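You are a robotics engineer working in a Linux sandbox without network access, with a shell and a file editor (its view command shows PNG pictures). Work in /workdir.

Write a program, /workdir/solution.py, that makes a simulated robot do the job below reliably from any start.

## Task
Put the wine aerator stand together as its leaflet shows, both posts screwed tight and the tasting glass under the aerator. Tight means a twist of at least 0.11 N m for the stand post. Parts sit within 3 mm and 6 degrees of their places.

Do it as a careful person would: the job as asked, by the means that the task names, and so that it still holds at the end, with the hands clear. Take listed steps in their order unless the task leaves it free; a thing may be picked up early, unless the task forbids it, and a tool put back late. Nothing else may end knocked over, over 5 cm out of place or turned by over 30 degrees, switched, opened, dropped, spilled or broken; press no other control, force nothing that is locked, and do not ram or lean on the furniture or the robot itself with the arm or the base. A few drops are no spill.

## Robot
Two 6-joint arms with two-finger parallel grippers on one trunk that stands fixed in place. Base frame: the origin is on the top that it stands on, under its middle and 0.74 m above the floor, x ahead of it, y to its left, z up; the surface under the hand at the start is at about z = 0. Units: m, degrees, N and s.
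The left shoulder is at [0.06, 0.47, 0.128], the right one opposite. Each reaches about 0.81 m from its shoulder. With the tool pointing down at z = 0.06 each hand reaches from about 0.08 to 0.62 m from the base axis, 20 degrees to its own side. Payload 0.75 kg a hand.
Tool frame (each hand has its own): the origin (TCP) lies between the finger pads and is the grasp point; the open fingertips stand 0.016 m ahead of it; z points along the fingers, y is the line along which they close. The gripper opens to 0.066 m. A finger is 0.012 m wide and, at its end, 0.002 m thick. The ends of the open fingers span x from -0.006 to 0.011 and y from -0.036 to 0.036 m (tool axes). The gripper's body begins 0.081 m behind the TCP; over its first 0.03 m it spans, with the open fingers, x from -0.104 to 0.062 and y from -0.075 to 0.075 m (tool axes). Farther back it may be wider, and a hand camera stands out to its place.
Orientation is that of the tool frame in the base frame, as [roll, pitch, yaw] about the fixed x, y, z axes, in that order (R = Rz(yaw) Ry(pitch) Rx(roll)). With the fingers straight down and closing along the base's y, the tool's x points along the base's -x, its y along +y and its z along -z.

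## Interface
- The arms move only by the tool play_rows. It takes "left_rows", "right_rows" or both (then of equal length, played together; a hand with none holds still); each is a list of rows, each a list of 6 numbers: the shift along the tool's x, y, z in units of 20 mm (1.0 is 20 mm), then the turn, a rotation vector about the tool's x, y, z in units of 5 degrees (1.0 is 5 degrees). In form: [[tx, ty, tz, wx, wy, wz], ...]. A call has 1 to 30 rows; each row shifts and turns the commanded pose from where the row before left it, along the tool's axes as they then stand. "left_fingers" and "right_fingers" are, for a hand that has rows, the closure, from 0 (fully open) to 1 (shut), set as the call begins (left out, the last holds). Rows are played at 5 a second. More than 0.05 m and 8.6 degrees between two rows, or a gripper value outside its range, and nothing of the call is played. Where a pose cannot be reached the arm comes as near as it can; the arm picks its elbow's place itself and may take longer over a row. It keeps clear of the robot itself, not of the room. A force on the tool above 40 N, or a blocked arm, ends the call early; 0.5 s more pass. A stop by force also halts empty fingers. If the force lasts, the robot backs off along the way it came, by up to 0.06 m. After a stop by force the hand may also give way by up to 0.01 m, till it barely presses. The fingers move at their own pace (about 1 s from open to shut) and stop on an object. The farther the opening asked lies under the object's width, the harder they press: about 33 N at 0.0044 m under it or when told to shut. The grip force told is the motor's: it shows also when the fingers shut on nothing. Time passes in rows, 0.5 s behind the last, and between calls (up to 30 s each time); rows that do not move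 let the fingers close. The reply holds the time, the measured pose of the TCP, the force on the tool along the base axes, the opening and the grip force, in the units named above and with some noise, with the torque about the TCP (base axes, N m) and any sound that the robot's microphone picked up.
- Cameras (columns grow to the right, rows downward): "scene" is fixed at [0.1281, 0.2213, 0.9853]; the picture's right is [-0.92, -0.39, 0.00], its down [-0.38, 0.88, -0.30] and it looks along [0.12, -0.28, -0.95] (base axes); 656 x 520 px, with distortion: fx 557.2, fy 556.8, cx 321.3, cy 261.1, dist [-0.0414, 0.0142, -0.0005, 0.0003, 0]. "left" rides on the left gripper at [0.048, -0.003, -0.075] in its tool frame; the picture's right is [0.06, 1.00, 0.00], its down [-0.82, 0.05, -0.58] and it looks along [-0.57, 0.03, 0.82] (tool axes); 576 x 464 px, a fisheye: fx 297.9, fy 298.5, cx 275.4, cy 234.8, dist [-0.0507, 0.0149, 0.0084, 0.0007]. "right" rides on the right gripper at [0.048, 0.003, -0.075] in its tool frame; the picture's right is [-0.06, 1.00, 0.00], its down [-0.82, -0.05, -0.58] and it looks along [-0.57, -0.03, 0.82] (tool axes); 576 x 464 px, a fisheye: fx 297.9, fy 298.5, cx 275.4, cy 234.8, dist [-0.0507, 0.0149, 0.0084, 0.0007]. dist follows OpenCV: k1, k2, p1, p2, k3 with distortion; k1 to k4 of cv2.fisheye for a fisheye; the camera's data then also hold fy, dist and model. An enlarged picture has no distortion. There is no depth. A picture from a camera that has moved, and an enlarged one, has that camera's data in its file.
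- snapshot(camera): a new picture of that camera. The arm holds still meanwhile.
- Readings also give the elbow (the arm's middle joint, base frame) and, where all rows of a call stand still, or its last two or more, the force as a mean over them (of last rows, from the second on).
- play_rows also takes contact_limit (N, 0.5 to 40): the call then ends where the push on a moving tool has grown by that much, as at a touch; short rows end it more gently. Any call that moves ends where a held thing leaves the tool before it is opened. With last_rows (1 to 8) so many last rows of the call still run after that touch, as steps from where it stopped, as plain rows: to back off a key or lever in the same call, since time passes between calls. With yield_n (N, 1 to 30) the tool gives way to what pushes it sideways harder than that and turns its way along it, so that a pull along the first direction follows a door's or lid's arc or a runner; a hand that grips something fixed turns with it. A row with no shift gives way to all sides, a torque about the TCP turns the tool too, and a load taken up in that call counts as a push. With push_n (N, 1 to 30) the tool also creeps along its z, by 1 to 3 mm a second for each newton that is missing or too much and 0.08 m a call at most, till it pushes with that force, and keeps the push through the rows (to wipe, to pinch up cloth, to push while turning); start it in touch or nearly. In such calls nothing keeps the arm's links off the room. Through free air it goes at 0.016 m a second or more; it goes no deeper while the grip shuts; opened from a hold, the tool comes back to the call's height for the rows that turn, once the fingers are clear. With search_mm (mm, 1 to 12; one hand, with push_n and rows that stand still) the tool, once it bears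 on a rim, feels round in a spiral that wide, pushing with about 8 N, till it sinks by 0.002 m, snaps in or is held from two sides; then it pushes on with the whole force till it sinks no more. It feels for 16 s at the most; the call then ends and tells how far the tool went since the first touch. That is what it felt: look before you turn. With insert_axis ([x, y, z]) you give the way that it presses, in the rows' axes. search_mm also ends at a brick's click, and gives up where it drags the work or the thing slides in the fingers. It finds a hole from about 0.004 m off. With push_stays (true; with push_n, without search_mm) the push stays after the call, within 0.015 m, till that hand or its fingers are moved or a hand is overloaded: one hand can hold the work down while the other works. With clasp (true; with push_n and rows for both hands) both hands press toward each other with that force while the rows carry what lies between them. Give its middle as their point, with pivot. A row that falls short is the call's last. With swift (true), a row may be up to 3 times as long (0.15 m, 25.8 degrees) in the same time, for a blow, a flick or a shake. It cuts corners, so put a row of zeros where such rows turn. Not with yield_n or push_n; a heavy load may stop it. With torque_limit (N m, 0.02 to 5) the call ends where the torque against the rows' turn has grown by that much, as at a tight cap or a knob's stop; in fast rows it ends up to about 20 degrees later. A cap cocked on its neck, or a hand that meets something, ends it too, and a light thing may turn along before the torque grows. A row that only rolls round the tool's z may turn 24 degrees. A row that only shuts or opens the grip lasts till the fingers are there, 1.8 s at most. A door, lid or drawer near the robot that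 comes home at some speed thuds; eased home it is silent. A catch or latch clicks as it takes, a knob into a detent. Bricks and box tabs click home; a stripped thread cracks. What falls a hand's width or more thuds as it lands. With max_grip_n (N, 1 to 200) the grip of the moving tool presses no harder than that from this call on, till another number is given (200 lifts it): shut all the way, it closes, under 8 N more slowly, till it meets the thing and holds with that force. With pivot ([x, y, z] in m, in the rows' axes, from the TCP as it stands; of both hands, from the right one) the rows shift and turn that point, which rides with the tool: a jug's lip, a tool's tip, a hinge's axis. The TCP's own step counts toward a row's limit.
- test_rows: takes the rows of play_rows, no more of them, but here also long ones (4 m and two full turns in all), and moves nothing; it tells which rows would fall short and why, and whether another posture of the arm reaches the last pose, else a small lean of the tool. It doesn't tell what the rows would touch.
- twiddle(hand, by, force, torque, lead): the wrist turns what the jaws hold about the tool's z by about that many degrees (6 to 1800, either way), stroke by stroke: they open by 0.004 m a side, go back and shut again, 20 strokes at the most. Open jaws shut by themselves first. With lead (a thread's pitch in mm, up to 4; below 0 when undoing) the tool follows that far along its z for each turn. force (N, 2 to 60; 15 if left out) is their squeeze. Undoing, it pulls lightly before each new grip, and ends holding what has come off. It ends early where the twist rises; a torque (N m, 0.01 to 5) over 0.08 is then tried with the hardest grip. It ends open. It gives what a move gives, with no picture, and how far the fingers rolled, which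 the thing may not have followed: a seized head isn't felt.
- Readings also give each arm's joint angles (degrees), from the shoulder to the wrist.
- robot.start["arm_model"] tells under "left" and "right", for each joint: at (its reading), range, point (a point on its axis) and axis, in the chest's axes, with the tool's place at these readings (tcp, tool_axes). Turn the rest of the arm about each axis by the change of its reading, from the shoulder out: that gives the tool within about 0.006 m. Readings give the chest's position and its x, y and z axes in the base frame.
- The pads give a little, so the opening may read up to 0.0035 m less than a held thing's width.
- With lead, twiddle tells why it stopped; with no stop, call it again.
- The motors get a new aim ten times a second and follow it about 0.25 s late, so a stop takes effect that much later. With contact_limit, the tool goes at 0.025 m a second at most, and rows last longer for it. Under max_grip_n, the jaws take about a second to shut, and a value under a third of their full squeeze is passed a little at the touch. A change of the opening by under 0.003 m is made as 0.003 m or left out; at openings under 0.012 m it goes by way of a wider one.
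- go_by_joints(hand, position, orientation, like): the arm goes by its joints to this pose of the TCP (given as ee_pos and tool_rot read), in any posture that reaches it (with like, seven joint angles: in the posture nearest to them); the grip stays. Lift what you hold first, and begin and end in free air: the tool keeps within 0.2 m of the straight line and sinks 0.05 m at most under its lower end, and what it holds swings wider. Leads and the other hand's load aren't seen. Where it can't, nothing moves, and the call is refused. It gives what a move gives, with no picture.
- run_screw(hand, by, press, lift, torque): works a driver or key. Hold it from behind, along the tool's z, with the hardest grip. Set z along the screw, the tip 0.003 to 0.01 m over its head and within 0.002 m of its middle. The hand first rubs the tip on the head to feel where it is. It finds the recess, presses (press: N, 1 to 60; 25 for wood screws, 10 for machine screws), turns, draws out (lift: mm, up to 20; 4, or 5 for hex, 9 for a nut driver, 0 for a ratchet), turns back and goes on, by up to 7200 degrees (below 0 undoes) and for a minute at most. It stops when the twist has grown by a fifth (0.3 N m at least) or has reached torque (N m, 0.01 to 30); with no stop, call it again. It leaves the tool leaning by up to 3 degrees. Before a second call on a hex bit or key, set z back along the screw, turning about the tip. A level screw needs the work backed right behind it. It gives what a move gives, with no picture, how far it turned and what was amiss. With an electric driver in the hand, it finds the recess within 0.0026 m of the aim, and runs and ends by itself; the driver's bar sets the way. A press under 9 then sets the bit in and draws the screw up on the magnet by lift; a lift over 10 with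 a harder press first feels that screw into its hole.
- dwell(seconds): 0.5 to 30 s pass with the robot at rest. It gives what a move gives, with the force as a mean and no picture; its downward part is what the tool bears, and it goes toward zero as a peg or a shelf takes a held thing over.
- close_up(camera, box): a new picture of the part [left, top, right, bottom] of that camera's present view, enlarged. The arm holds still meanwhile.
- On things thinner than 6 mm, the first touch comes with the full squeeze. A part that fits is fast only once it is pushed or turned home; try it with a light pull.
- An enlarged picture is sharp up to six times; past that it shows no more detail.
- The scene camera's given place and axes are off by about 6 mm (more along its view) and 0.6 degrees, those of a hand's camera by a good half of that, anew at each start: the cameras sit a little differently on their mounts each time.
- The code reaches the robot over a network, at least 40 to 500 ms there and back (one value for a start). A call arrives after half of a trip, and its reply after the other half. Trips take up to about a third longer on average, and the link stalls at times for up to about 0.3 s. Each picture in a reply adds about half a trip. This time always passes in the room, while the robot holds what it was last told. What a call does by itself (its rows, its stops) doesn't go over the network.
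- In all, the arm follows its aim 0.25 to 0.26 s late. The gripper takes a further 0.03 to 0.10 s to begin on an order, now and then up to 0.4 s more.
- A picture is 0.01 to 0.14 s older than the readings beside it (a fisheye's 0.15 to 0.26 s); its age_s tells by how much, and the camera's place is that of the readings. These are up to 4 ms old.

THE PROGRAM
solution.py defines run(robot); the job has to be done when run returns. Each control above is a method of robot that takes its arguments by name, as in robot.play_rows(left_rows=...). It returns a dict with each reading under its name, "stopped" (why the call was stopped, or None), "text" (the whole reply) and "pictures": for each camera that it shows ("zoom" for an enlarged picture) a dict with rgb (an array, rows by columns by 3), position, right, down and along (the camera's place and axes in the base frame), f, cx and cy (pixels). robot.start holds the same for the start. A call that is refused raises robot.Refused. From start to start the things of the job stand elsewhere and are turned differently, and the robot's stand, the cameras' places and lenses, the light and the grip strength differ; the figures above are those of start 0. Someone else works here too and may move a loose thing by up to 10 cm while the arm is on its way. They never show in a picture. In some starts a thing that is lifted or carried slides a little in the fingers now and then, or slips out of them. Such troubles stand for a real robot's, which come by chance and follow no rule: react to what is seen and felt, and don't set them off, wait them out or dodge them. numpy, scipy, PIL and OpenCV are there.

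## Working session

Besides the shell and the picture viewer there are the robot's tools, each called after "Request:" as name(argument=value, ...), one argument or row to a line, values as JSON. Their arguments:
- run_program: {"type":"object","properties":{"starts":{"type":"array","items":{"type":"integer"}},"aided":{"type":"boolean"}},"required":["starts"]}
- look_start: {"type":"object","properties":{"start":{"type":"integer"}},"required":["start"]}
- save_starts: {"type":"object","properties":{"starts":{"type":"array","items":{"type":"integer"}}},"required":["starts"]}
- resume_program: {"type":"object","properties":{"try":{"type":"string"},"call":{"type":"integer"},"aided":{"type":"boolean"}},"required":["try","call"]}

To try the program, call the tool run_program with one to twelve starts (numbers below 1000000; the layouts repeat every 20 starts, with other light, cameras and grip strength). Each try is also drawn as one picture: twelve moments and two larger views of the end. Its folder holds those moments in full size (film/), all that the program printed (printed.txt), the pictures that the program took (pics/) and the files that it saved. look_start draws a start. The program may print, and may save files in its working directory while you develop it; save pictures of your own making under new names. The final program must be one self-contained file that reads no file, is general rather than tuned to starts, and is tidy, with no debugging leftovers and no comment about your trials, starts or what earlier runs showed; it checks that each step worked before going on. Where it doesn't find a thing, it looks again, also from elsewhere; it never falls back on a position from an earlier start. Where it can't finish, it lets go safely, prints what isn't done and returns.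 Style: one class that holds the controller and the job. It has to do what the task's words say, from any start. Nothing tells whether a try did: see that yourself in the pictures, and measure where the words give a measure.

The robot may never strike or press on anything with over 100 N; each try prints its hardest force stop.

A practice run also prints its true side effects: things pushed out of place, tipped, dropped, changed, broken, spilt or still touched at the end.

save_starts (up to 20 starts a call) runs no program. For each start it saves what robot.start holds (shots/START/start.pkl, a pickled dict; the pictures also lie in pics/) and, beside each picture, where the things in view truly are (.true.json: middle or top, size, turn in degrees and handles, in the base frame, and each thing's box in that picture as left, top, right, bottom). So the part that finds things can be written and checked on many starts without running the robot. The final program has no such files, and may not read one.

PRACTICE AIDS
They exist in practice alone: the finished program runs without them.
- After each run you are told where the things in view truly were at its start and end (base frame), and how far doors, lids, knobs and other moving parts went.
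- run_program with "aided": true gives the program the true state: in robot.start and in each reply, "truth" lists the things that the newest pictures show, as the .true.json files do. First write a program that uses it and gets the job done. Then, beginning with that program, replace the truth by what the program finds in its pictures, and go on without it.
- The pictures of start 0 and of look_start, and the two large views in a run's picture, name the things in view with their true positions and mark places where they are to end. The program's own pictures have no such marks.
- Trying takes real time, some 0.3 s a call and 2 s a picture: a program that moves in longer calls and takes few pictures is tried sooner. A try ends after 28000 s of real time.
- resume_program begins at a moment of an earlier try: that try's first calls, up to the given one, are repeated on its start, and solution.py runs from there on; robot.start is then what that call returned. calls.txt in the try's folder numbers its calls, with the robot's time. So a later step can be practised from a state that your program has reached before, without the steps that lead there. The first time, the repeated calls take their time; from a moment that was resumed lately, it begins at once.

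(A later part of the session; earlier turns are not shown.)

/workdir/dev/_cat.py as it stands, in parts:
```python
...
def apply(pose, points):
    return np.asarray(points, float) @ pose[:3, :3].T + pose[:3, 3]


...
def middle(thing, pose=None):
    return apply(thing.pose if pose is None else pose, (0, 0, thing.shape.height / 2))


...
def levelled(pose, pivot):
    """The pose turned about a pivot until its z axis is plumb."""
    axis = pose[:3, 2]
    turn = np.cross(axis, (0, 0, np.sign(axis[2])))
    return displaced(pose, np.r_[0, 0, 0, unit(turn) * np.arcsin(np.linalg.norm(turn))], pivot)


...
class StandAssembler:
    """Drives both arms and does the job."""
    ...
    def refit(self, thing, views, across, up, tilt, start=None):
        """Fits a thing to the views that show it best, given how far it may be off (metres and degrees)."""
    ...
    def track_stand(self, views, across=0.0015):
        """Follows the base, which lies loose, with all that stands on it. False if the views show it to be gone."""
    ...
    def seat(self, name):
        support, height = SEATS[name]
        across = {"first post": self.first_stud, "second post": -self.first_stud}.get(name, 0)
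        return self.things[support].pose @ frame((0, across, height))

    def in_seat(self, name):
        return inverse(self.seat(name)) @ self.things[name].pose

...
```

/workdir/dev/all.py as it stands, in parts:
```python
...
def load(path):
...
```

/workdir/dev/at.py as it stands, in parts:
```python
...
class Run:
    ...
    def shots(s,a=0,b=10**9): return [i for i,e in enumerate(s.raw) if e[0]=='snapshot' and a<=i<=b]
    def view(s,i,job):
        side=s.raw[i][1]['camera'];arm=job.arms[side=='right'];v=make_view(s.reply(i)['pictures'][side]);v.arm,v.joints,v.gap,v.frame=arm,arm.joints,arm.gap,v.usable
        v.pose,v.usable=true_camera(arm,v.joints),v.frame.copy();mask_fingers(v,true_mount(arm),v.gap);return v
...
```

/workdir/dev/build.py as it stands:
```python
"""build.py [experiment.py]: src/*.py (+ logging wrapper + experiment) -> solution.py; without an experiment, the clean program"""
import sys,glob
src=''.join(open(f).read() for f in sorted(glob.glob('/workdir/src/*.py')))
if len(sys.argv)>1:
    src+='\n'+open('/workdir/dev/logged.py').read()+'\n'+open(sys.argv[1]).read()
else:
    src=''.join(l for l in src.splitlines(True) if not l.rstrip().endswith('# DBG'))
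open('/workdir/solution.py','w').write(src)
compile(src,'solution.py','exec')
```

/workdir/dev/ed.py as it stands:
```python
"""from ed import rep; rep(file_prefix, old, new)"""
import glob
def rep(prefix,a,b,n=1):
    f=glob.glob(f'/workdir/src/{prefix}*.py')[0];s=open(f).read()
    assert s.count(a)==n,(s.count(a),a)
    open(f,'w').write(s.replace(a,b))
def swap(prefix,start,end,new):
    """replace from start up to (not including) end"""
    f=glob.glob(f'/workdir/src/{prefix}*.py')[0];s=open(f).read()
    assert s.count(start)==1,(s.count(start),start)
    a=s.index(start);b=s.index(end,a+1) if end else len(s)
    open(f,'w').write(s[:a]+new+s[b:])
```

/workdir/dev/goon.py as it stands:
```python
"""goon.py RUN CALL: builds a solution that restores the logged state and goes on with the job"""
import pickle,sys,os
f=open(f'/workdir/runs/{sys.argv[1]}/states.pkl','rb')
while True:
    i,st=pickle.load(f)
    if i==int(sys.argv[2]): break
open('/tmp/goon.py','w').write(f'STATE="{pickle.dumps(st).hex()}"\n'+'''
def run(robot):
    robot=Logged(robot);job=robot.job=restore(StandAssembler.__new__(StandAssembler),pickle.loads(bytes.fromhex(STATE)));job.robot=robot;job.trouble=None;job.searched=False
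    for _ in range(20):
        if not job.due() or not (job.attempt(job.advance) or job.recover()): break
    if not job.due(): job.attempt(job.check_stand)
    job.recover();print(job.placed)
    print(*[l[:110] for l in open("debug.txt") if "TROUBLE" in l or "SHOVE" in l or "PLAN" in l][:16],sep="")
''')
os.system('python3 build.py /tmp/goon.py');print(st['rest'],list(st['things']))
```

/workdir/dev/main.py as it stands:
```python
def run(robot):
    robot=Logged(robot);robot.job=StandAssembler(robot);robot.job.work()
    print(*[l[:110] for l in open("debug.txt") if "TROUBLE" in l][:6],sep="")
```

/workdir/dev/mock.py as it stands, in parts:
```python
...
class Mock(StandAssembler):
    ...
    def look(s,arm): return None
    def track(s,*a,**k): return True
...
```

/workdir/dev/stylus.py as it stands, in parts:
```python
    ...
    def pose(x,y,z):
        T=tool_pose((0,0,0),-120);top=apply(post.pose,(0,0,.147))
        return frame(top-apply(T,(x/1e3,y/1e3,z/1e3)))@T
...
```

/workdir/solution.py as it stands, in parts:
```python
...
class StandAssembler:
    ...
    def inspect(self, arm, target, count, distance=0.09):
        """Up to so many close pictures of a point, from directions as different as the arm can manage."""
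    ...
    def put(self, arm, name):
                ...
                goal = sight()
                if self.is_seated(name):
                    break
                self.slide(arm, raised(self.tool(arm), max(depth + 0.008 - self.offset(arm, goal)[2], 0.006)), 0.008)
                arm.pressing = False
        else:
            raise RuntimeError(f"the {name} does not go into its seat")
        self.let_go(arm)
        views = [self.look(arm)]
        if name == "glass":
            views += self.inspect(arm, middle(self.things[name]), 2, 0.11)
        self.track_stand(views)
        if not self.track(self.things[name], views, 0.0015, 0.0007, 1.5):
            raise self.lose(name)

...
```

```bash
cd /workdir; awk '/^\[122\]/{p=1} /^\[435\]/{p=0} p' runs/038_start62/debug.txt | grep -vE "line|stand|gap" | cut -c1-150; cd dev; OMP_NUM_THREADS=1 python3 - <<'E'
from at import *
R=Run('038_start62')
for i in R.shots(122,434):
    T={t['name'].split()[-1]:t for t in R.raw[i][2]['truth']}
    if 'glass' in T and 'dish' in T and T['glass']['centre'][2]<.068: print(i,((np.array(T['glass']['centre'])-T['dish']['centre'])*1e3).round(),T['glass'].get('tilt'),T['dish']['centre'],end=' | ')
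E
```

```text
[122] track glass 0.49 168 [ 0.74  1.67 -1.29 -0.29 -0.11 -0.3 ]
[122] SEAT glass [-104.04  124.21  -15.53] 0.0 62.03
[122] SEAT glass [-104.04  124.21  -15.53] 0.0 62.03
[122] PLAN glass L 0.0 3.03 True
[129] track glass 0.51 154 [-0.17 -1.32 -0.24  0.    0.    0.  ]
[133] at grasp [ 0.18 -0.61  0.37 -0.04 -0.15  0.  ]
[137] held 0.6 99 0.6 99 [ 0.68  0.09 -0.75 -0.01  0.08 -0.  ] [ 0.84  0.08 -0.81  0.01  0.18 -0.  ]
[141] held 0.63 97 0.63 97 [-0.63 -0.11  0.18  0.1  -0.4   0.  ] [-0.68 -0.11  0.19  0.11 -0.43  0.  ]
[144] held 0.61 97 0.61 97 [-0.08 -0.04  0.03  0.03 -0.05  0.  ] [-0.32 -0.02  0.13  0.   -0.2   0.  ]
[161]   lower 2.4 [-2.34  1.6  -0.02]
[162]   lower -0.3 [-1.    0.01 -0.25]
[163]   lower -3.0 [-0.98 -0.21 -0.28]
[165] held 0.58 98 0.59 98 [-2.35  0.07  0.84 -0.01 -1.51 -0.  ] [-2.53  0.09  0.93 -0.01 -1.62 -0.  ]
[165] SEAT glass [-0.65 -2.64 -1.01] 1.66 14.16
[169] held 0.61 98 0.61 97 [ 1.66 -0.02 -0.64 -0.04  1.01  0.  ] [ 1.87  0.   -0.71 -0.05  1.14  0.  ]
[174]   lower 3.8 [-0.56  1.43  1.59]
[175]   lower 1.5 [-0.16  0.14  1.17]
[176]   lower -0.7 [-0.05 -0.27  0.74]
[177]   lower -3.0 [ 0.43 -0.57 -0.16]
[179] held 0.59 98 0.59 98 [-1.97  0.1   0.67 -0.02 -1.41 -0.  ] [-2.09  0.12  0.72 -0.02 -1.48 -0.  ]
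[179] SEAT glass [-0.64 -0.01 -1.24] 1.46 15.73
[191] track glass 0.5 494 [-0.15  4.51  1.17  2.91  0.62 -0.05]
[191] SEAT glass [-0.48  2.75 -0.07] 2.13 15.74
[191] SEAT glass [-0.48  2.75 -0.07] 2.13 15.74
[191] PLAN glass L 0.0 2.87 True
[196] track glass 0.56 146 [-0.13 -0.15 -0.2   0.    0.    0.  ]
[201] at grasp [-0.33 -0.13 -0.08 -0.07  0.28  0.23]
[205] held 0.59 97 0.59 97 [-1.22  0.48 -0.32 -1.24 -0.69 -0.02] [-1.28  0.49 -0.31 -1.25 -0.74 -0.02]
[209] held 0.61 98 0.62 98 [-2.48  0.06  0.93 -0.22 -1.56 -0.  ] [-2.6   0.07  0.96 -0.24 -1.64 -0.01]
[212] held 0.58 98 0.6 96 [ 0.47 -0.15 -0.1   0.08  0.31  0.01] [ 2.3   0.29 -0.81 -0.16  1.47 -0.02]
[225]   lower 4.3 [-0.31  2.05  3.45]
[226]   lower 1.9 [ 0.11  0.93 -0.33]
[227]   lower -0.6 [ 0.15  0.85 -0.44]
[228]   lower -3.0 [ 0.8  -1.01 -0.52]
[230] held 0.58 98 0.58 98 [-0.3   0.05  0.05 -0.02 -0.29 -0.  ] [-0.4   0.07  0.07 -0.04 -0.36 -0.  ]
[230] SEAT glass [ 0.96 -0.97 -0.58] 0.67 74.96
[242] track glass 0.48 494 [-3.89  1.05 -0.01 -0.23  3.18 -0.04]
[242] SEAT glass [-0.99  0.25 -0.58] 3.04 75.01
[242] SEAT glass [-0.99  0.25 -0.58] 3.04 75.01
[242] PLAN glass L 0.0 2.63 True
[248] track glass 0.51 154 [-0.09  0.29 -0.01  0.    0.    0.  ]
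[255] at grasp [ 0.12  0.65 -0.11  0.3   0.02 -0.13]
[259] held 0.53 103 0.56 104 [-0.27  0.58  0.06 -1.33  0.58  0.02] [ 2.7   0.6  -1.16 -1.44  2.35  0.07]
[262] held 0.57 103 0.58 105 [ 0.01  0.47 -0.04 -0.55 -0.02 -0.  ] [ 3.87  0.12 -1.62 -0.3   2.31  0.01]
[265] held 0.6 103 0.61 103 [ 2.33  0.21 -0.92 -0.23  1.42 -0.  ] [ 2.58  0.15 -1.03 -0.19  1.57  0.  ]
[282]   lower 2.3 [0.56 0.01 1.25]
[283]   lower -0.3 [0.93 0.07 0.95]
[284]   lower -3.0 [ 1.66 -1.01 -0.08]
[286] held 0.57 102 0.57 103 [ 0.48  0.1  -0.2  -0.09  0.19  0.  ] [-2.51  0.07  1.03 -0.03 -1.63  0.  ]
[286] SEAT glass [ 2.15 -1.93  0.1 ] 0.45 74.3
[290] held 0.57 102 0.58 102 [-0.31 -0.11  0.07  0.08 -0.23 -0.  ] [-3.4   0.06  1.37  0.02 -2.11  0.  ]
[295]   lower -0.1 [-0.33 -0.32  1.71]
[296]   lower -3.0 [ 0.13 -1.28 -0.12]
[298] held 0.55 102 0.56 102 [-0.01  0.1   0.03 -0.06 -0.03  0.  ] [-2.94  0.14  1.24 -0.04 -1.8   0.  ]
[298] SEAT glass [ 0.94 -2.4  -0.08] 0.35 74.14
[302] held 0.58 101 0.58 102 [-2.55  0.11  0.96 -0.08 -1.59  0.01] [-2.97  0.12  1.17 -0.1  -1.83  0.  ]
[311]   lower 4.2 [0.18 0.18 6.15]
[312]   lower 1.8 [-0.83  0.39  2.69]
[313]   lower -0.6 [ 0.1  -0.39  1.  ]
[314]   lower -3.0 [-0.05 -0.41 -0.67]
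[316] held 0.58 101 0.58 101 [-0.43  0.02  0.18  0.04 -0.44 -0.  ] [-0.72  0.06  0.32  0.02 -0.61 -0.01]
[316] SEAT glass [-0.08 -0.1  -0.88] 0.5 75.01
[328] track glass 0.5 484 [-0.3   1.86  0.67 -0.13  1.18 -0.01]
[328] SEAT glass [ 0.6   2.2  -0.37] 1.44 75.03
[328] SEAT glass [ 0.6   2.2  -0.37] 1.44 75.03
[328] PLAN glass L 0.0 2.73 True
[333] track glass 0.51 154 [-0.42 -0.64 -0.35  0.    0.    0.  ]
[344] at grasp [ 1.1   1.55  0.13  0.1  -0.04 -0.35]
[348] held 0.62 107 0.62 107 [ 1.84  0.33 -1.4  -0.5   1.09  0.01] [ 2.3   0.2  -1.6  -0.4   1.36  0.01]
[351] held 0.62 107 0.62 107 [ 0.29  0.11 -0.12 -0.11  0.18 -0.  ] [ 0.32  0.11 -0.13 -0.11  0.2  -0.  ]
[354] held 0.59 107 0.59 107 [-0.23 -0.05  0.11  0.04 -0.13  0.  ] [-0.27 -0.05  0.12  0.03 -0.16  0.  ]
[367]   lower 1.8 [0.3  1.09 0.2 ]
[368]   lower -0.6 [ 0.86 -0.34 -0.02]
[369]   lower -3.0 [ 0.96 -0.25 -0.02]
[371] held 0.57 106 0.57 106 [ 0.02  0.05 -0.   -0.02 -0.08 -0.  ] [ 0.03  0.05 -0.01 -0.02 -0.08 -0.  ]
[371] SEAT glass [ 1.62 -1.43 -0.03] 0.27 74.31
[375] held 0.58 105 0.58 105 [-0.03 -0.06 -0.03  0.05 -0.03  0.  ] [-0.   -0.05 -0.05  0.04 -0.01  0.  ]
[380]   lower 1.9 [ 0.36 -0.93  2.44]
[381]   lower -0.6 [ 0.25 -0.93  1.24]
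[382]   lower -3.0 [ 0.13 -0.62 -0.26]
[384] held 0.57 106 0.58 105 [ 0.02  0.09  0.03 -0.07  0.01 -0.  ] [-2.91  0.11  1.19 -0.02 -1.75 -0.01]
[384] SEAT glass [ 0.75 -1.95 -0.09] 0.17 74.25
[388] held 0.58 105 0.58 105 [-0.19 -0.07  0.03  0.06 -0.14  0.  ] [-0.21 -0.06  0.04  0.05 -0.15  0.  ]
[405]   lower 2.0 [ 1.85 -0.82  3.35]
[406]   lower -0.5 [ 1.94 -1.12  1.84]
[407]   lower -3.0 [ 2.29 -1.16  0.55]
[409] held 0.59 106 0.59 106 [ 0.46  0.09 -0.13 -0.07  0.29 -0.  ] [ 0.54  0.09 -0.15 -0.07  0.34 -0.  ]
[409] SEAT glass [ 2.59 -2.    0.38] 0.42 74.67
[413] held 0.57 106 0.58 105 [-0.39 -0.11  0.1   0.08 -0.26  0.  ] [-0.46 -0.11  0.12  0.08 -0.3   0.  ]
[418]   lower 4.0 [-0.05 -0.51  4.54]
[419]   lower 1.7 [-0.18 -0.57  2.36]
[420]   lower -0.7 [ 0.12 -1.2  -0.2 ]
[421]   lower -3.0 [ 0.14 -1.42 -0.32]
[423] held 0.58 106 0.58 105 [ 0.19  0.02 -0.02 -0.02  0.19 -0.  ] [-2.53  0.14  1.07 -0.07 -1.45 -0.01]
[423] SEAT glass [ 0.19 -1.38 -0.18] 0.21 74.96
[434] track glass 0.38 496 [-0.7   1.99 -0.53  1.41  0.83  0.  ]
[434] SEAT glass [-0.07 -0.15 -0.72] 1.44 75.07
[434] SEAT bridge [ 115.02 -230.76 -140.92] 0.0 2.23
[434] PLAN bridge R 10.0 1.55 True
[440] track bridge 0.65 188 [ 0.89  1.53  0.07  0.31 -0.01 -0.16]
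[445] at grasp [ 0.06  0.34 -0.89  0.04 -0.01 -0.13]
[449] held 0.52 158 0.53 152 [-1.14  0.01  0.08 -0.19  0.17 -0.07] [-0.02  0.   -0.14 -0.08 -0.16 -0.1 ]
[453] held 0.46 158 0.46 158 [ 0.14  0.02 -0.2   0.    0.23  0.02] [ 0.14  0.02 -0.21  0.01  0.23  0.02]
[456] held 0.48 158 0.48 158 [-0.05 -0.   -0.    0.04 -0.01 -0.01] [-0.05 -0.   -0.01  0.04 -0.01 -0.01]
[461]   lower 10.9 [-0.71  0.   10.38]
[462]   lower 8.1 [-0.62  0.42  8.29]
[463]   lower 5.3 [-0.4   0.54  4.39]
[464]   lower 2.6 [-0.5   0.63  1.49]
[465]   lower -0.2 [-0.33  0.8   0.66]
[466]   lower -3.0 [-0.29  0.88  0.58]
[468] held 0.48 158 0.48 158 [ 0.03  0.   -0.03  0.02  0.38  0.08] [ 0.06  0.   -0.05  0.01  0.37  0.09]
[468] SEAT bridge [-0.59  0.36  0.35] 0.22 -0.21
[473] track bridge 0.61 178 [ 0.12 -1.62 -0.46  0.69 -0.07 -0.03]
[473] SEAT bridge [ 0.03 -1.19 -0.11] 0.52 0.23
[473] SEAT aerator [ -94.85 -275.38 -109.77] 0.52 1.79
[473] PLAN aerator R 20.0 1.63 True
[477] track aerator 0.68 195 [-0.08 -0.04 -0.19  0.    0.    0.  ]
[485] at grasp [ 0.02  0.72  0.86  0.27 -0.05 -0.08]
[489] held 0.66 147 0.66 147 [-0.66 -0.46  0.34  0.42 -0.23 -0.15] [-0.71 -0.46  0.38  0.42 -0.25 -0.15]
[493] track bridge 0.63 80 [-0.02 -0.14  0.   -0.    0.    0.03]
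[493] held 0.64 146 0.64 146 [-0.22 -0.26  0.2   0.15 -0.1  -0.06] [-0.23 -0.26  0.21  0.14 -0.1  -0.05]
[496] track bridge 0.55 61 [-0.05 -0.12  0.   -0.   -0.    0.06]
[496] held 0.67 146 0.66 146 [ 0.02  0.01 -0.   -0.    0.01  0.  ] [ 0.02  0.01 -0.   -0.    0.01  0.  ]
[501]   lower 28.8 [-0.02 -2.84 26.56]
[502]   lower 25.9 [-0.96 -3.39 22.85]
[503]   lower 23.0 [-1.03 -2.95 21.25]
[504]   lower 20.1 [-0.93 -1.59 18.79]
[505]   lower 17.2 [-0.97 -0.46 17.12]
[506]   lower 14.4 [-0.63 -0.49 12.91]
[507]   lower 11.5 [-0.51 -0.58 10.5 ]
[508]   lower 8.6 [-0.5  -0.47  8.3 ]
[509]   lower 5.7 [-0.57 -0.46  4.6 ]
[510]   lower 2.8 [-0.55 -0.75  2.7 ]
[511]   lower -0.1 [-0.36 -0.34  0.92]
[512]   lower -3.0 [-0.24  0.    0.73]
[514] track bridge 0.47 32 [-0.23 -0.02  0.    0.   -0.    0.08]
[514] held 0.72 131 0.72 131 [ 0.36  0.28 -0.15 -0.2   0.38  0.08] [ 0.37  0.28 -0.15 -0.2   0.38  0.08]
[514] SEAT aerator [-0.06 -0.28  0.8 ] 0.15 24.55
[519] track aerator 0.71 182 [ 0.34  0.36 -0.16  0.13 -0.31 -0.  ]
[519] SEAT aerator [-0.05 -0.41  0.64] 0.2 24.87
[519] SEAT strainer [-101.74   24.05 -184.17] 0.47 -23.03
[519] PLAN strainer R 20.0 2.34 True
[524] track strainer 0.69 188 [-0.1   0.59  0.25  0.    0.    0.  ]
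[530] at grasp [-0.08  0.03  0.99  0.01  0.4  -0.18]
[534] held 0.68 154 0.68 154 [-0.57 -0.06 -0.2   0.2  -0.17 -0.07] [-0.56 -0.06 -0.21  0.21 -0.17 -0.07]
[539] track aerator 0.59 127 [0.03 0.   0.   0.   0.   0.  ]
[539] held 0.64 154 0.64 154 [ 0.05 -0.04 -0.04  0.08  0.06 -0.03] [ 0.05 -0.04 -0.04  0.08  0.06 -0.03]
[542] track aerator 0.57 117 [0.01 0.   0.   0.   0.   0.  ]
[542] held 0.65 154 0.65 154 [-0.   -0.    0.02 -0.   -0.    0.  ] [-0.   -0.    0.02 -0.   -0.    0.  ]
[551]   lower 13.5 [-0.03  0.07 11.74]
[552]   lower 10.7 [-0.    0.32 11.95]
[553]   lower 8.0 [-0.27  0.27  5.35]
[554]   lower 5.2 [0.08 0.88 5.57]
[555]   lower 2.5 [0.55 0.25 1.64]
[556]   lower -0.3 [0.63 0.19 0.53]
[557]   lower -3.0 [0.94 0.49 0.36]
[559] track aerator 0.34 69 [0.13 0.22 0.   0.   0.   0.  ]
[559] held 0.65 155 0.65 155 [ 0.24  0.04 -0.09 -0.09  0.72  0.04] [ 0.24  0.04 -0.1  -0.09  0.73  0.04]
[559] SEAT strainer [ 0.46 -0.07  0.39] 0.21 -14.88
[564] track strainer 0.68 188 [-0.39 -0.89  0.   -0.11 -0.18 -0.  ]
[564] SEAT strainer [-0.51 -0.89  0.41] 0.25 -14.62
[575] track post 0.64 393 [ 0.26 -0.29  0.24  0.04 -0.15 -0.  ]
[575] SEAT first post [ 0.27 -0.28  0.24] 0.15 -0.0001
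[575] track post 0.57 453 [-0.01 -0.88 -0.08 -0.16 -0.07 -0.  ]
[575] SEAT second post [-0.   -1.08  0.21] 0.17 0.0001
[575] track dish 0.66 452 [-0.23  0.51  0.07 -0.25  0.2  -0.  ]
[575] SEAT dish [ 0.08 -0.09 -0.14] 0.22 105.03
[575] track glass 0.54 467 [-0.25 -0.01  1.43  0.05  0.01 -0.  ]
[575] SEAT glass [-0.31 -0.2   0.72] 1.49 75.07
[575] track bridge 0.64 566 [-0.06  0.35  0.25 -0.62  0.02 -0.31]
[575] SEAT bridge [-0.34 -1.06  0.14] 0.13 0.0893
[575] track aerator 0.39 320 [-0.21 -0.18 -0.62 -0.07  0.01 -0.  ]
[575] SEAT aerator [-0.02 -0.71 -0.24] 0.47 25.18
[575] track strainer 0.57 517 [ 0.06  0.11 -0.4  -0.41  0.13 -0.  ]
[575] SEAT strainer [-0.14 -0.75  0.61] 0.6 -14.62
128 [-99. 128.  17.] 0 [0.273, -0.001, 0.029] | 164 [ 0. -1. 32.] 0 [0.272, 0.0, 0.029] | 178 [ 1.  1. 32.] 0 [0.272, 0.0, 0.029] | 183 [ 1.  1. 32.] 0 [0.272, 0.0, 0.029] | 186 [ 1.  1. 32.] 0 [0.272, 0.0, 0.029] | 190 [ 1.  1. 32.] 0 [0.272, 0.0, 0.029] | 195 [ 1.  1. 32.] 0 [0.272, 0.0, 0.029] | 229 [ 1.  0. 32.] 1 [0.272, 0.0, 0.029] | 234 [ 1.  0. 32.] 0 [0.272, 0.0, 0.029] | 237 [ 1.  0. 32.] 0 [0.272, 0.0, 0.029] | 241 [ 1.  0. 32.] 0 [0.272, 0.0, 0.029] | 247 [ 1.  0. 32.] 0 [0.272, 0.0, 0.029] | 285 [ 2. -1. 32.] 0 [0.272, 0.0, 0.029] | 297 [ 1. -2. 32.] 0 [0.272, 0.0, 0.029] | 315 [ 2.  1. 32.] 1 [0.272, 0.0, 0.029] | 320 [ 2.  1. 32.] 0 [0.272, 0.0, 0.029] | 323 [ 2.  1. 32.] 0 [0.272, 0.0, 0.029] | 327 [ 2.  1. 32.] 0 [0.272, 0.0, 0.029] | 332 [ 2.  1. 32.] 0 [0.272, 0.0, 0.029] | 370 [ 2. -1. 32.] 0 [0.272, 0.0, 0.029] | 383 [ 1. -1. 32.] 0 [0.272, 0.0, 0.029] | 408 [ 2. -2. 32.] 0 [0.273, 0.0, 0.029] | 422 [ 0. -1. 32.] 0 [0.273, 0.0, 0.029] | 427 [ 0. -2. 32.] 0 [0.273, 0.0, 0.029] | 430 [ 0. -2. 32.] 0 [0.273, 0.0, 0.029] | 433 [ 0. -2. 32.] 0 [0.273, 0.0, 0.029] | 
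```

```bash
cd /workdir/dev; export OMP_NUM_THREADS=1; python3 build.py main.py; cat > t35.py <<'E'
"""glass check after release: tilt free vs plumb, against truth"""
from at import *
import re,glob
np.set_printoptions(precision=1)
StandAssembler.say=lambda *a:0
out=[]
for run in sys.argv[2:]:
    R=Run(run);L=open(f'/workdir/runs/{run}/debug.txt').read().splitlines()
    for k,l in enumerate(L):
        m=re.match(r'\[(\d+)\] track glass \S+ (\d+)',l)
        if not m or k+1>=len(L) or 'SEAT glass' not in L[k+1] or ' stand ' not in L[k-1] or any('track strainer' in x for x in L[k:k+9]): continue
        n=int(m.group(1));shots=R.shots(0,n-1)[-3:]
        job=R.job(shots[-1]-1)
        if 'dish' not in job.placed or 'glass' in job.placed or 'glass' not in job.things: continue
        g=job.things['glass']
        if np.linalg.norm(job.in_seat('glass')[:3,3])>.01: continue
        views=[R.view(i,R.job(i)) for i in shots];job.track_stand(views)
        T={}
        for i in shots:
            for t in R.raw[i][2].get('truth',[]): T.setdefault(t['name'].split()[-1],{})[round(t['centre'][1],2) if 'post' in t['name'] else 0]=np.array(t['centre'])
        if 'glass' not in T or 'base' not in T: continue
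        ref=np.mean([T['base'][0]]+([np.mean(list(T['post'].values()),0)]*2 if len(T.get('post',[]))==2 else []),0)
        true=(T['glass'][0]-ref)[:2]*1e3;held=(middle(g)-job.things['base'].pose[:3,3])[:2]*1e3;row=[true,held];sc=[]
        lev=levelled(g.pose,apply(g.pose,(0,0,.06)))
        for a,u,t,s in (.0015,.0007,1.5,g.pose),(.0015,.0007,0,lev),(.0015,0,0,job.seat('glass')):
            f=job.refit(g,views,a,u,t,s);row.append((middle(g,f.pose)-job.things['base'].pose[:3,3])[:2]*1e3);sc.append(round(f.score,2))
        out.append(row);print(run,n,*row,sc,flush=True)
pickle.dump(out,open(sys.argv[1],'wb'))
E
runs=($(cd ../runs; ls -d 023_* 024_* 025_* 031_* 035_* 038_*)); h=$((${#runs[@]}/2)); (python3 t35.py /tmp/g0.pkl ${runs[@]:0:$h} > /tmp/g0.txt 2>&1 &); python3 t35.py /tmp/g1.pkl ${runs[@]:$h} > /tmp/g1.txt 2>&1; sleep 15; cat /tmp/g0.txt /tmp/g1.txt; python3 - <<'E'
import pickle,numpy as np
a=np.array(pickle.load(open('/tmp/g0.pkl','rb'))+pickle.load(open('/tmp/g1.pkl','rb')))
e=np.linalg.norm(a[:,1:]-a[:,:1],axis=2);print(len(a),'rms held/free/plumb/plumb at seat',np.sqrt((e**2).mean(0)).round(2),'max',e.max(0).round(1))
E
```

```text
023_start20 451 [-2.  1.] [0.5 0.6] [-2.   0.2] [0.6 0.7] [0.5 0.6] [0.28, 0.27, 0.25]
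023_start21 405 [1.3 0. ] [ 1.4 -1. ] [ 1.1 -1.1] [ 1.  -1.1] [ 1.1 -1.1] [0.34, 0.33, 0.33]
023_start21 447 [1. 0.] [ 0.7 -0.5] [0.5 0.5] [ 0.8 -0.5] [ 0.8 -0.6] [0.36, 0.34, 0.33]
023_start23 470 [-1. -1.] [-0.8 -1.6] [-0.6 -1.8] [-0.8 -1.5] [-0.8 -1.4] [0.35, 0.34, 0.33]
023_start24 467 [1. 2.] [0.7 1.8] [0.9 1.7] [0.9 1.8] [0.8 1.7] [0.35, 0.35, 0.34]
023_start28 401 [ 1.  -0.7] [ 0.7 -0.8] [0.6 0.4] [ 0.6 -0.6] [ 0.6 -0.6] [0.35, 0.34, 0.34]
023_start29 419 [ 0.3 -1. ] [ 0.1 -0.9] [ 0.1 -0.6] [ 0.4 -1.2] [ 0.  -0.3] [0.32, 0.32, 0.32]
023_start31 390 [ 0.3 -1. ] [-0.1 -0.5] [ 0.1 -0.6] [ 0.3 -0.8] [ 0.3 -0.7] [0.34, 0.34, 0.34]
023_start32 470 [-0.7  1. ] [-0.1  0.4] [0.3 1.3] [-0.2  1. ] [-0.1  1. ] [0.32, 0.31, 0.31]
023_start33 442 [ 1. -1.] [ 0.7 -1.6] [1.6 0.1] [ 0.6 -1.1] [ 0.7 -1.2] [0.3, 0.29, 0.26]
023_start35 384 [ 0.3 -0. ] [ 0.8 -0.6] [1.  0.6] [ 0.8 -0.3] [ 0.8 -0.3] [0.35, 0.34, 0.33]
023_start36 958 [ 0. -0.] [-0.5  0.9] [-0.2 -0.2] [-0.4  0.4] [-0.3  0.7] [0.32, 0.3, 0.28]
023_start39 440 [0.7 0. ] [ 0.9 -0.5] [0.7 0.3] [ 1.1 -0.6] [ 1.1 -0.5] [0.31, 0.29, 0.29]
024_start42 627 [ 1. -1.] [ 0.8 -0.8] [ 0.4 -0.3] [ 1. -1.] [ 1.2 -0.8] [0.5, 0.44, 0.43]
024_start46 662 [0.7 2. ] [0.6 1.4] [-0.5  0.6] [0.7 1.4] [0.5 0.9] [0.5, 0.45, 0.42]
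024_start47 613 [ 1. -3.] [ 1.3 -0.5] [ 1.3 -2.6] [ 1.6 -2.6] [ 3.2 -2.3] [0.37, 0.36, 0.29]
024_start47 663 [ 1. -2.] [ 0.7 -2.2] [ 0.9 -1. ] [ 0.6 -1.7] [ 0.9 -1.8] [0.44, 0.4, 0.39]
024_start50 624 [1. 1.] [-0.1  0.8] [ 0.2 -0.1] [0.6 0.3] [0.5 0.4] [0.5, 0.49, 0.45]
024_start54 977 [-1.  0.] [-0.2  0.5] [-1.3  0.5] [0.  0.4] [-0.3  0.4] [0.48, 0.46, 0.44]
024_start57 818 [0. 1.] [0.4 1.3] [-0.   0.5] [0.5 0.7] [0.6 1.1] [0.51, 0.46, 0.42]
025_start43 730 [ 0.3 -0.7] [ 1.1 -0.7] [ 0.3 -0.8] [ 0.8 -0.5] [ 1.1 -0.5] [0.49, 0.46, 0.45]
025_start45 532 [ 1.3 -3. ] [ 0.2 -1.7] [-1.  -2.4] [ 0.5 -2.1] [ 0.5 -2. ] [0.39, 0.36, 0.36]
025_start45 579 [ 1.3 -1. ] [ 0.8 -1. ] [ 1.4 -2. ] [ 1.5 -1. ] [ 1.6 -1.2] [0.41, 0.38, 0.36]
025_start45 628 [0. 1.] [0.4 1. ] [0.1 0.1] [0.8 0.4] [0.7 0.7] [0.42, 0.39, 0.37]
025_start57 649 [0.7 1. ] [1.6 0.5] [0.3 1. ] [1.6 0.6] [1.2 0.6] [0.51, 0.47, 0.46]
025_start61 545 [-0.3 -1. ] [-0.  -0.9] [-1.  -0.4] [-0.3 -0.8] [ 0.1 -0.8] [0.49, 0.48, 0.46]
025_start64 665 [0. 0.] [0.2 0.1] [ 0.2 -0.6] [ 0.6 -0.4] [ 0.6 -0.3] [0.48, 0.47, 0.44]
025_start68 567 [0.7 0. ] [1.  0.4] [0.1 0.2] [0.5 0.2] [0.8 0.2] [0.44, 0.44, 0.42]
025_start71 511 [2. 0.] [ 2.  -0.1] [1.8 0.6] [ 2.5 -0. ] [ 2.3 -0.1] [0.48, 0.44, 0.42]
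031_start108 413 [ 1. -1.] [ 1.1 -1.2] [ 0.2 -0.7] [ 1.1 -1.1] [ 1.1 -1.2] [0.46, 0.41, 0.41]
031_start111 422 [ 1. -1.] [ 0.8 -1.8] [ 0.3 -0.9] [ 0.6 -1.6] [ 0.7 -1.6] [0.46, 0.41, 0.41]
035_start62 572 [0.3 1. ] [0.5 1. ] [ 1.4 -0. ] [0.5 0.5] [0.5 0.6] [0.5, 0.48, 0.47]
035_start68 590 [ 0. -1.] [ 0.5 -1.2] [-0.5 -1.1] [ 0.1 -1.2] [ 0.3 -1.2] [0.48, 0.45, 0.44]
035_start73 814 [2. 0.] [ 1.8 -0.8] [ 2.5 -0. ] [ 2.  -0.4] [ 2.  -0.4] [0.4, 0.38, 0.38]
035_start73 862 [0. 0.] [-0.2  0.5] [ 0.1 -0.3] [-0.2  0.4] [-0.2  0.4] [0.42, 0.4, 0.4]
035_start75 531 [-0.3 -1. ] [-0.4 -1.5] [-0.4 -0.5] [ 0.4 -0.8] [ 0.2 -0.9] [0.47, 0.42, 0.4]
035_start76 570 [0. 0.] [-0.1 -0.4] [-0.4  0.9] [-0.2 -0.3] [ 0.  -0.1] [0.53, 0.48, 0.44]
035_start77 707 [0. 0.] [0.1 0.7] [-0.5  0.9] [0.4 0.3] [0.3 0. ] [0.49, 0.43, 0.4]
038_start62 191 [0.3 2. ] [-0.6  0.1] [-0.4  2.8] [0.1 1.6] [0.4 2.1] [0.5, 0.47, 0.42]
038_start62 242 [0.3 1. ] [ 0.9 -0.9] [-1.   0.3] [0.4 0.9] [0.3 0.9] [0.48, 0.47, 0.47]
038_start62 328 [1.3 2. ] [0.2 0.2] [0.7 2.2] [1.5 2.5] [1.4 2.4] [0.5, 0.47, 0.47]
038_start62 434 [ 0.3 -1. ] [ 0.1 -1.3] [-0.1 -0.1] [ 0.3 -0.9] [ 0.6 -0.2] [0.38, 0.36, 0.35]
42 rms held/free/plumb/plumb at seat [1.01 0.95 0.71 0.79] max [2.5 2.5 2.6 2.6]
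```

```bash
cd /workdir/dev; export OMP_NUM_THREADS=1; python3 - <<'E'
from ed import *
rep('60',"""        views = [self.look(arm)]
        if name == "glass":
            views += self.inspect(arm, middle(self.things[name]), 2, 0.11)
        self.track_stand(views)
        if not self.track(self.things[name], views, 0.0015, 0.0007, 1.5):
""","""        thing, views, tilt = self.things[name], [self.look(arm)], 1.5
        if name == "glass":
            views += self.inspect(arm, middle(thing), 2, 0.11)
            thing.pose, tilt = levelled(thing.pose, middle(thing)), 0
        self.track_stand(views)
        if not self.track(thing, views, 0.0015, 0.0007, tilt):
""")
E
python3 mock.py 0,9, 1 1 | cut -c1-200; python3 build.py; diff /tmp/solution_026.py ../solution.py; awk 'length>120' ../solution.py | wc -l; python3 -m pyflakes ../solution.py 2>&1 | head; grep -n -iE "dbg|debug|say\(|truth|open\(" ../solution.py; cp ../solution.py /tmp/solution_039.py; rm -rf /tmp/src_039; cp -r ../src /tmp/src_039
```

```text
 0 35s ok fir L20 0.1 | sec L0 0.0 | dis L0 0.9 | gla L0 0.5 | bri R20 0.2 | aer R30 0.6 | str R20 0.9
 9 49s ok fir L20 0.1 | sec L0 0.0 | dis R10 via [ 0.28 -0.32]/0 2.5 | dis R0 0.9 | gla L0 0.5 | bri R10 0.1 | aer R20 0.2 | str R20 0.9
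29a30
> FLANGE_EDGES = np.linspace([(-34, 24, -91), (31, 24, -91)], [(-20, 75, -91), (20, 75, -91)], 10).reshape(-1, 3)
640c641
< GRIPPER_BODY = np.vstack([box_points(low, high) for low, high in GRIPPER_BOXES])
---
> GRIPPER_BODY = np.vstack([*(box_points(low, high) for low, high in GRIPPER_BOXES), *on_fingers(FLANGE_EDGES, 0)])
1054a1056
>         facing_mouth = way @ thing.pose[:3, 2] < -0.5
1055a1058,1059
>             if facing_mouth and way @ tool[:3, 2] > 0.1:
>                 continue
1483c1487,1488
<         if not self.track(thing, [self.look(arm)], 0.003, 0.0003, 0 if is_plumb(thing.pose) else 2):
---
>         tilt = 0 if thing.shape.round and is_plumb(thing.pose) else 2
>         if not self.track(thing, [self.look(arm)], 0.003, 0.0003, tilt):
1573c1578
<         views = [self.look(arm)]
---
>         thing, views, tilt = self.things[name], [self.look(arm)], 1.5
1575c1580,1581
<             views += self.inspect(arm, middle(self.things[name]), 2, 0.11)
---
>             views += self.inspect(arm, middle(thing), 2, 0.11)
>             thing.pose, tilt = levelled(thing.pose, middle(thing)), 0
1577c1583
<         if not self.track(self.things[name], views, 0.0015, 0.0007, 1.5):
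---
>         if not self.track(thing, views, 0.0015, 0.0007, tilt):
0
python3.13: No module named pyflakes
698:    def is_open(a, b, growth):
706:        if is_open(*ends, growth):
720:                if not is_open(nodes[a], nodes[b], growth):
```

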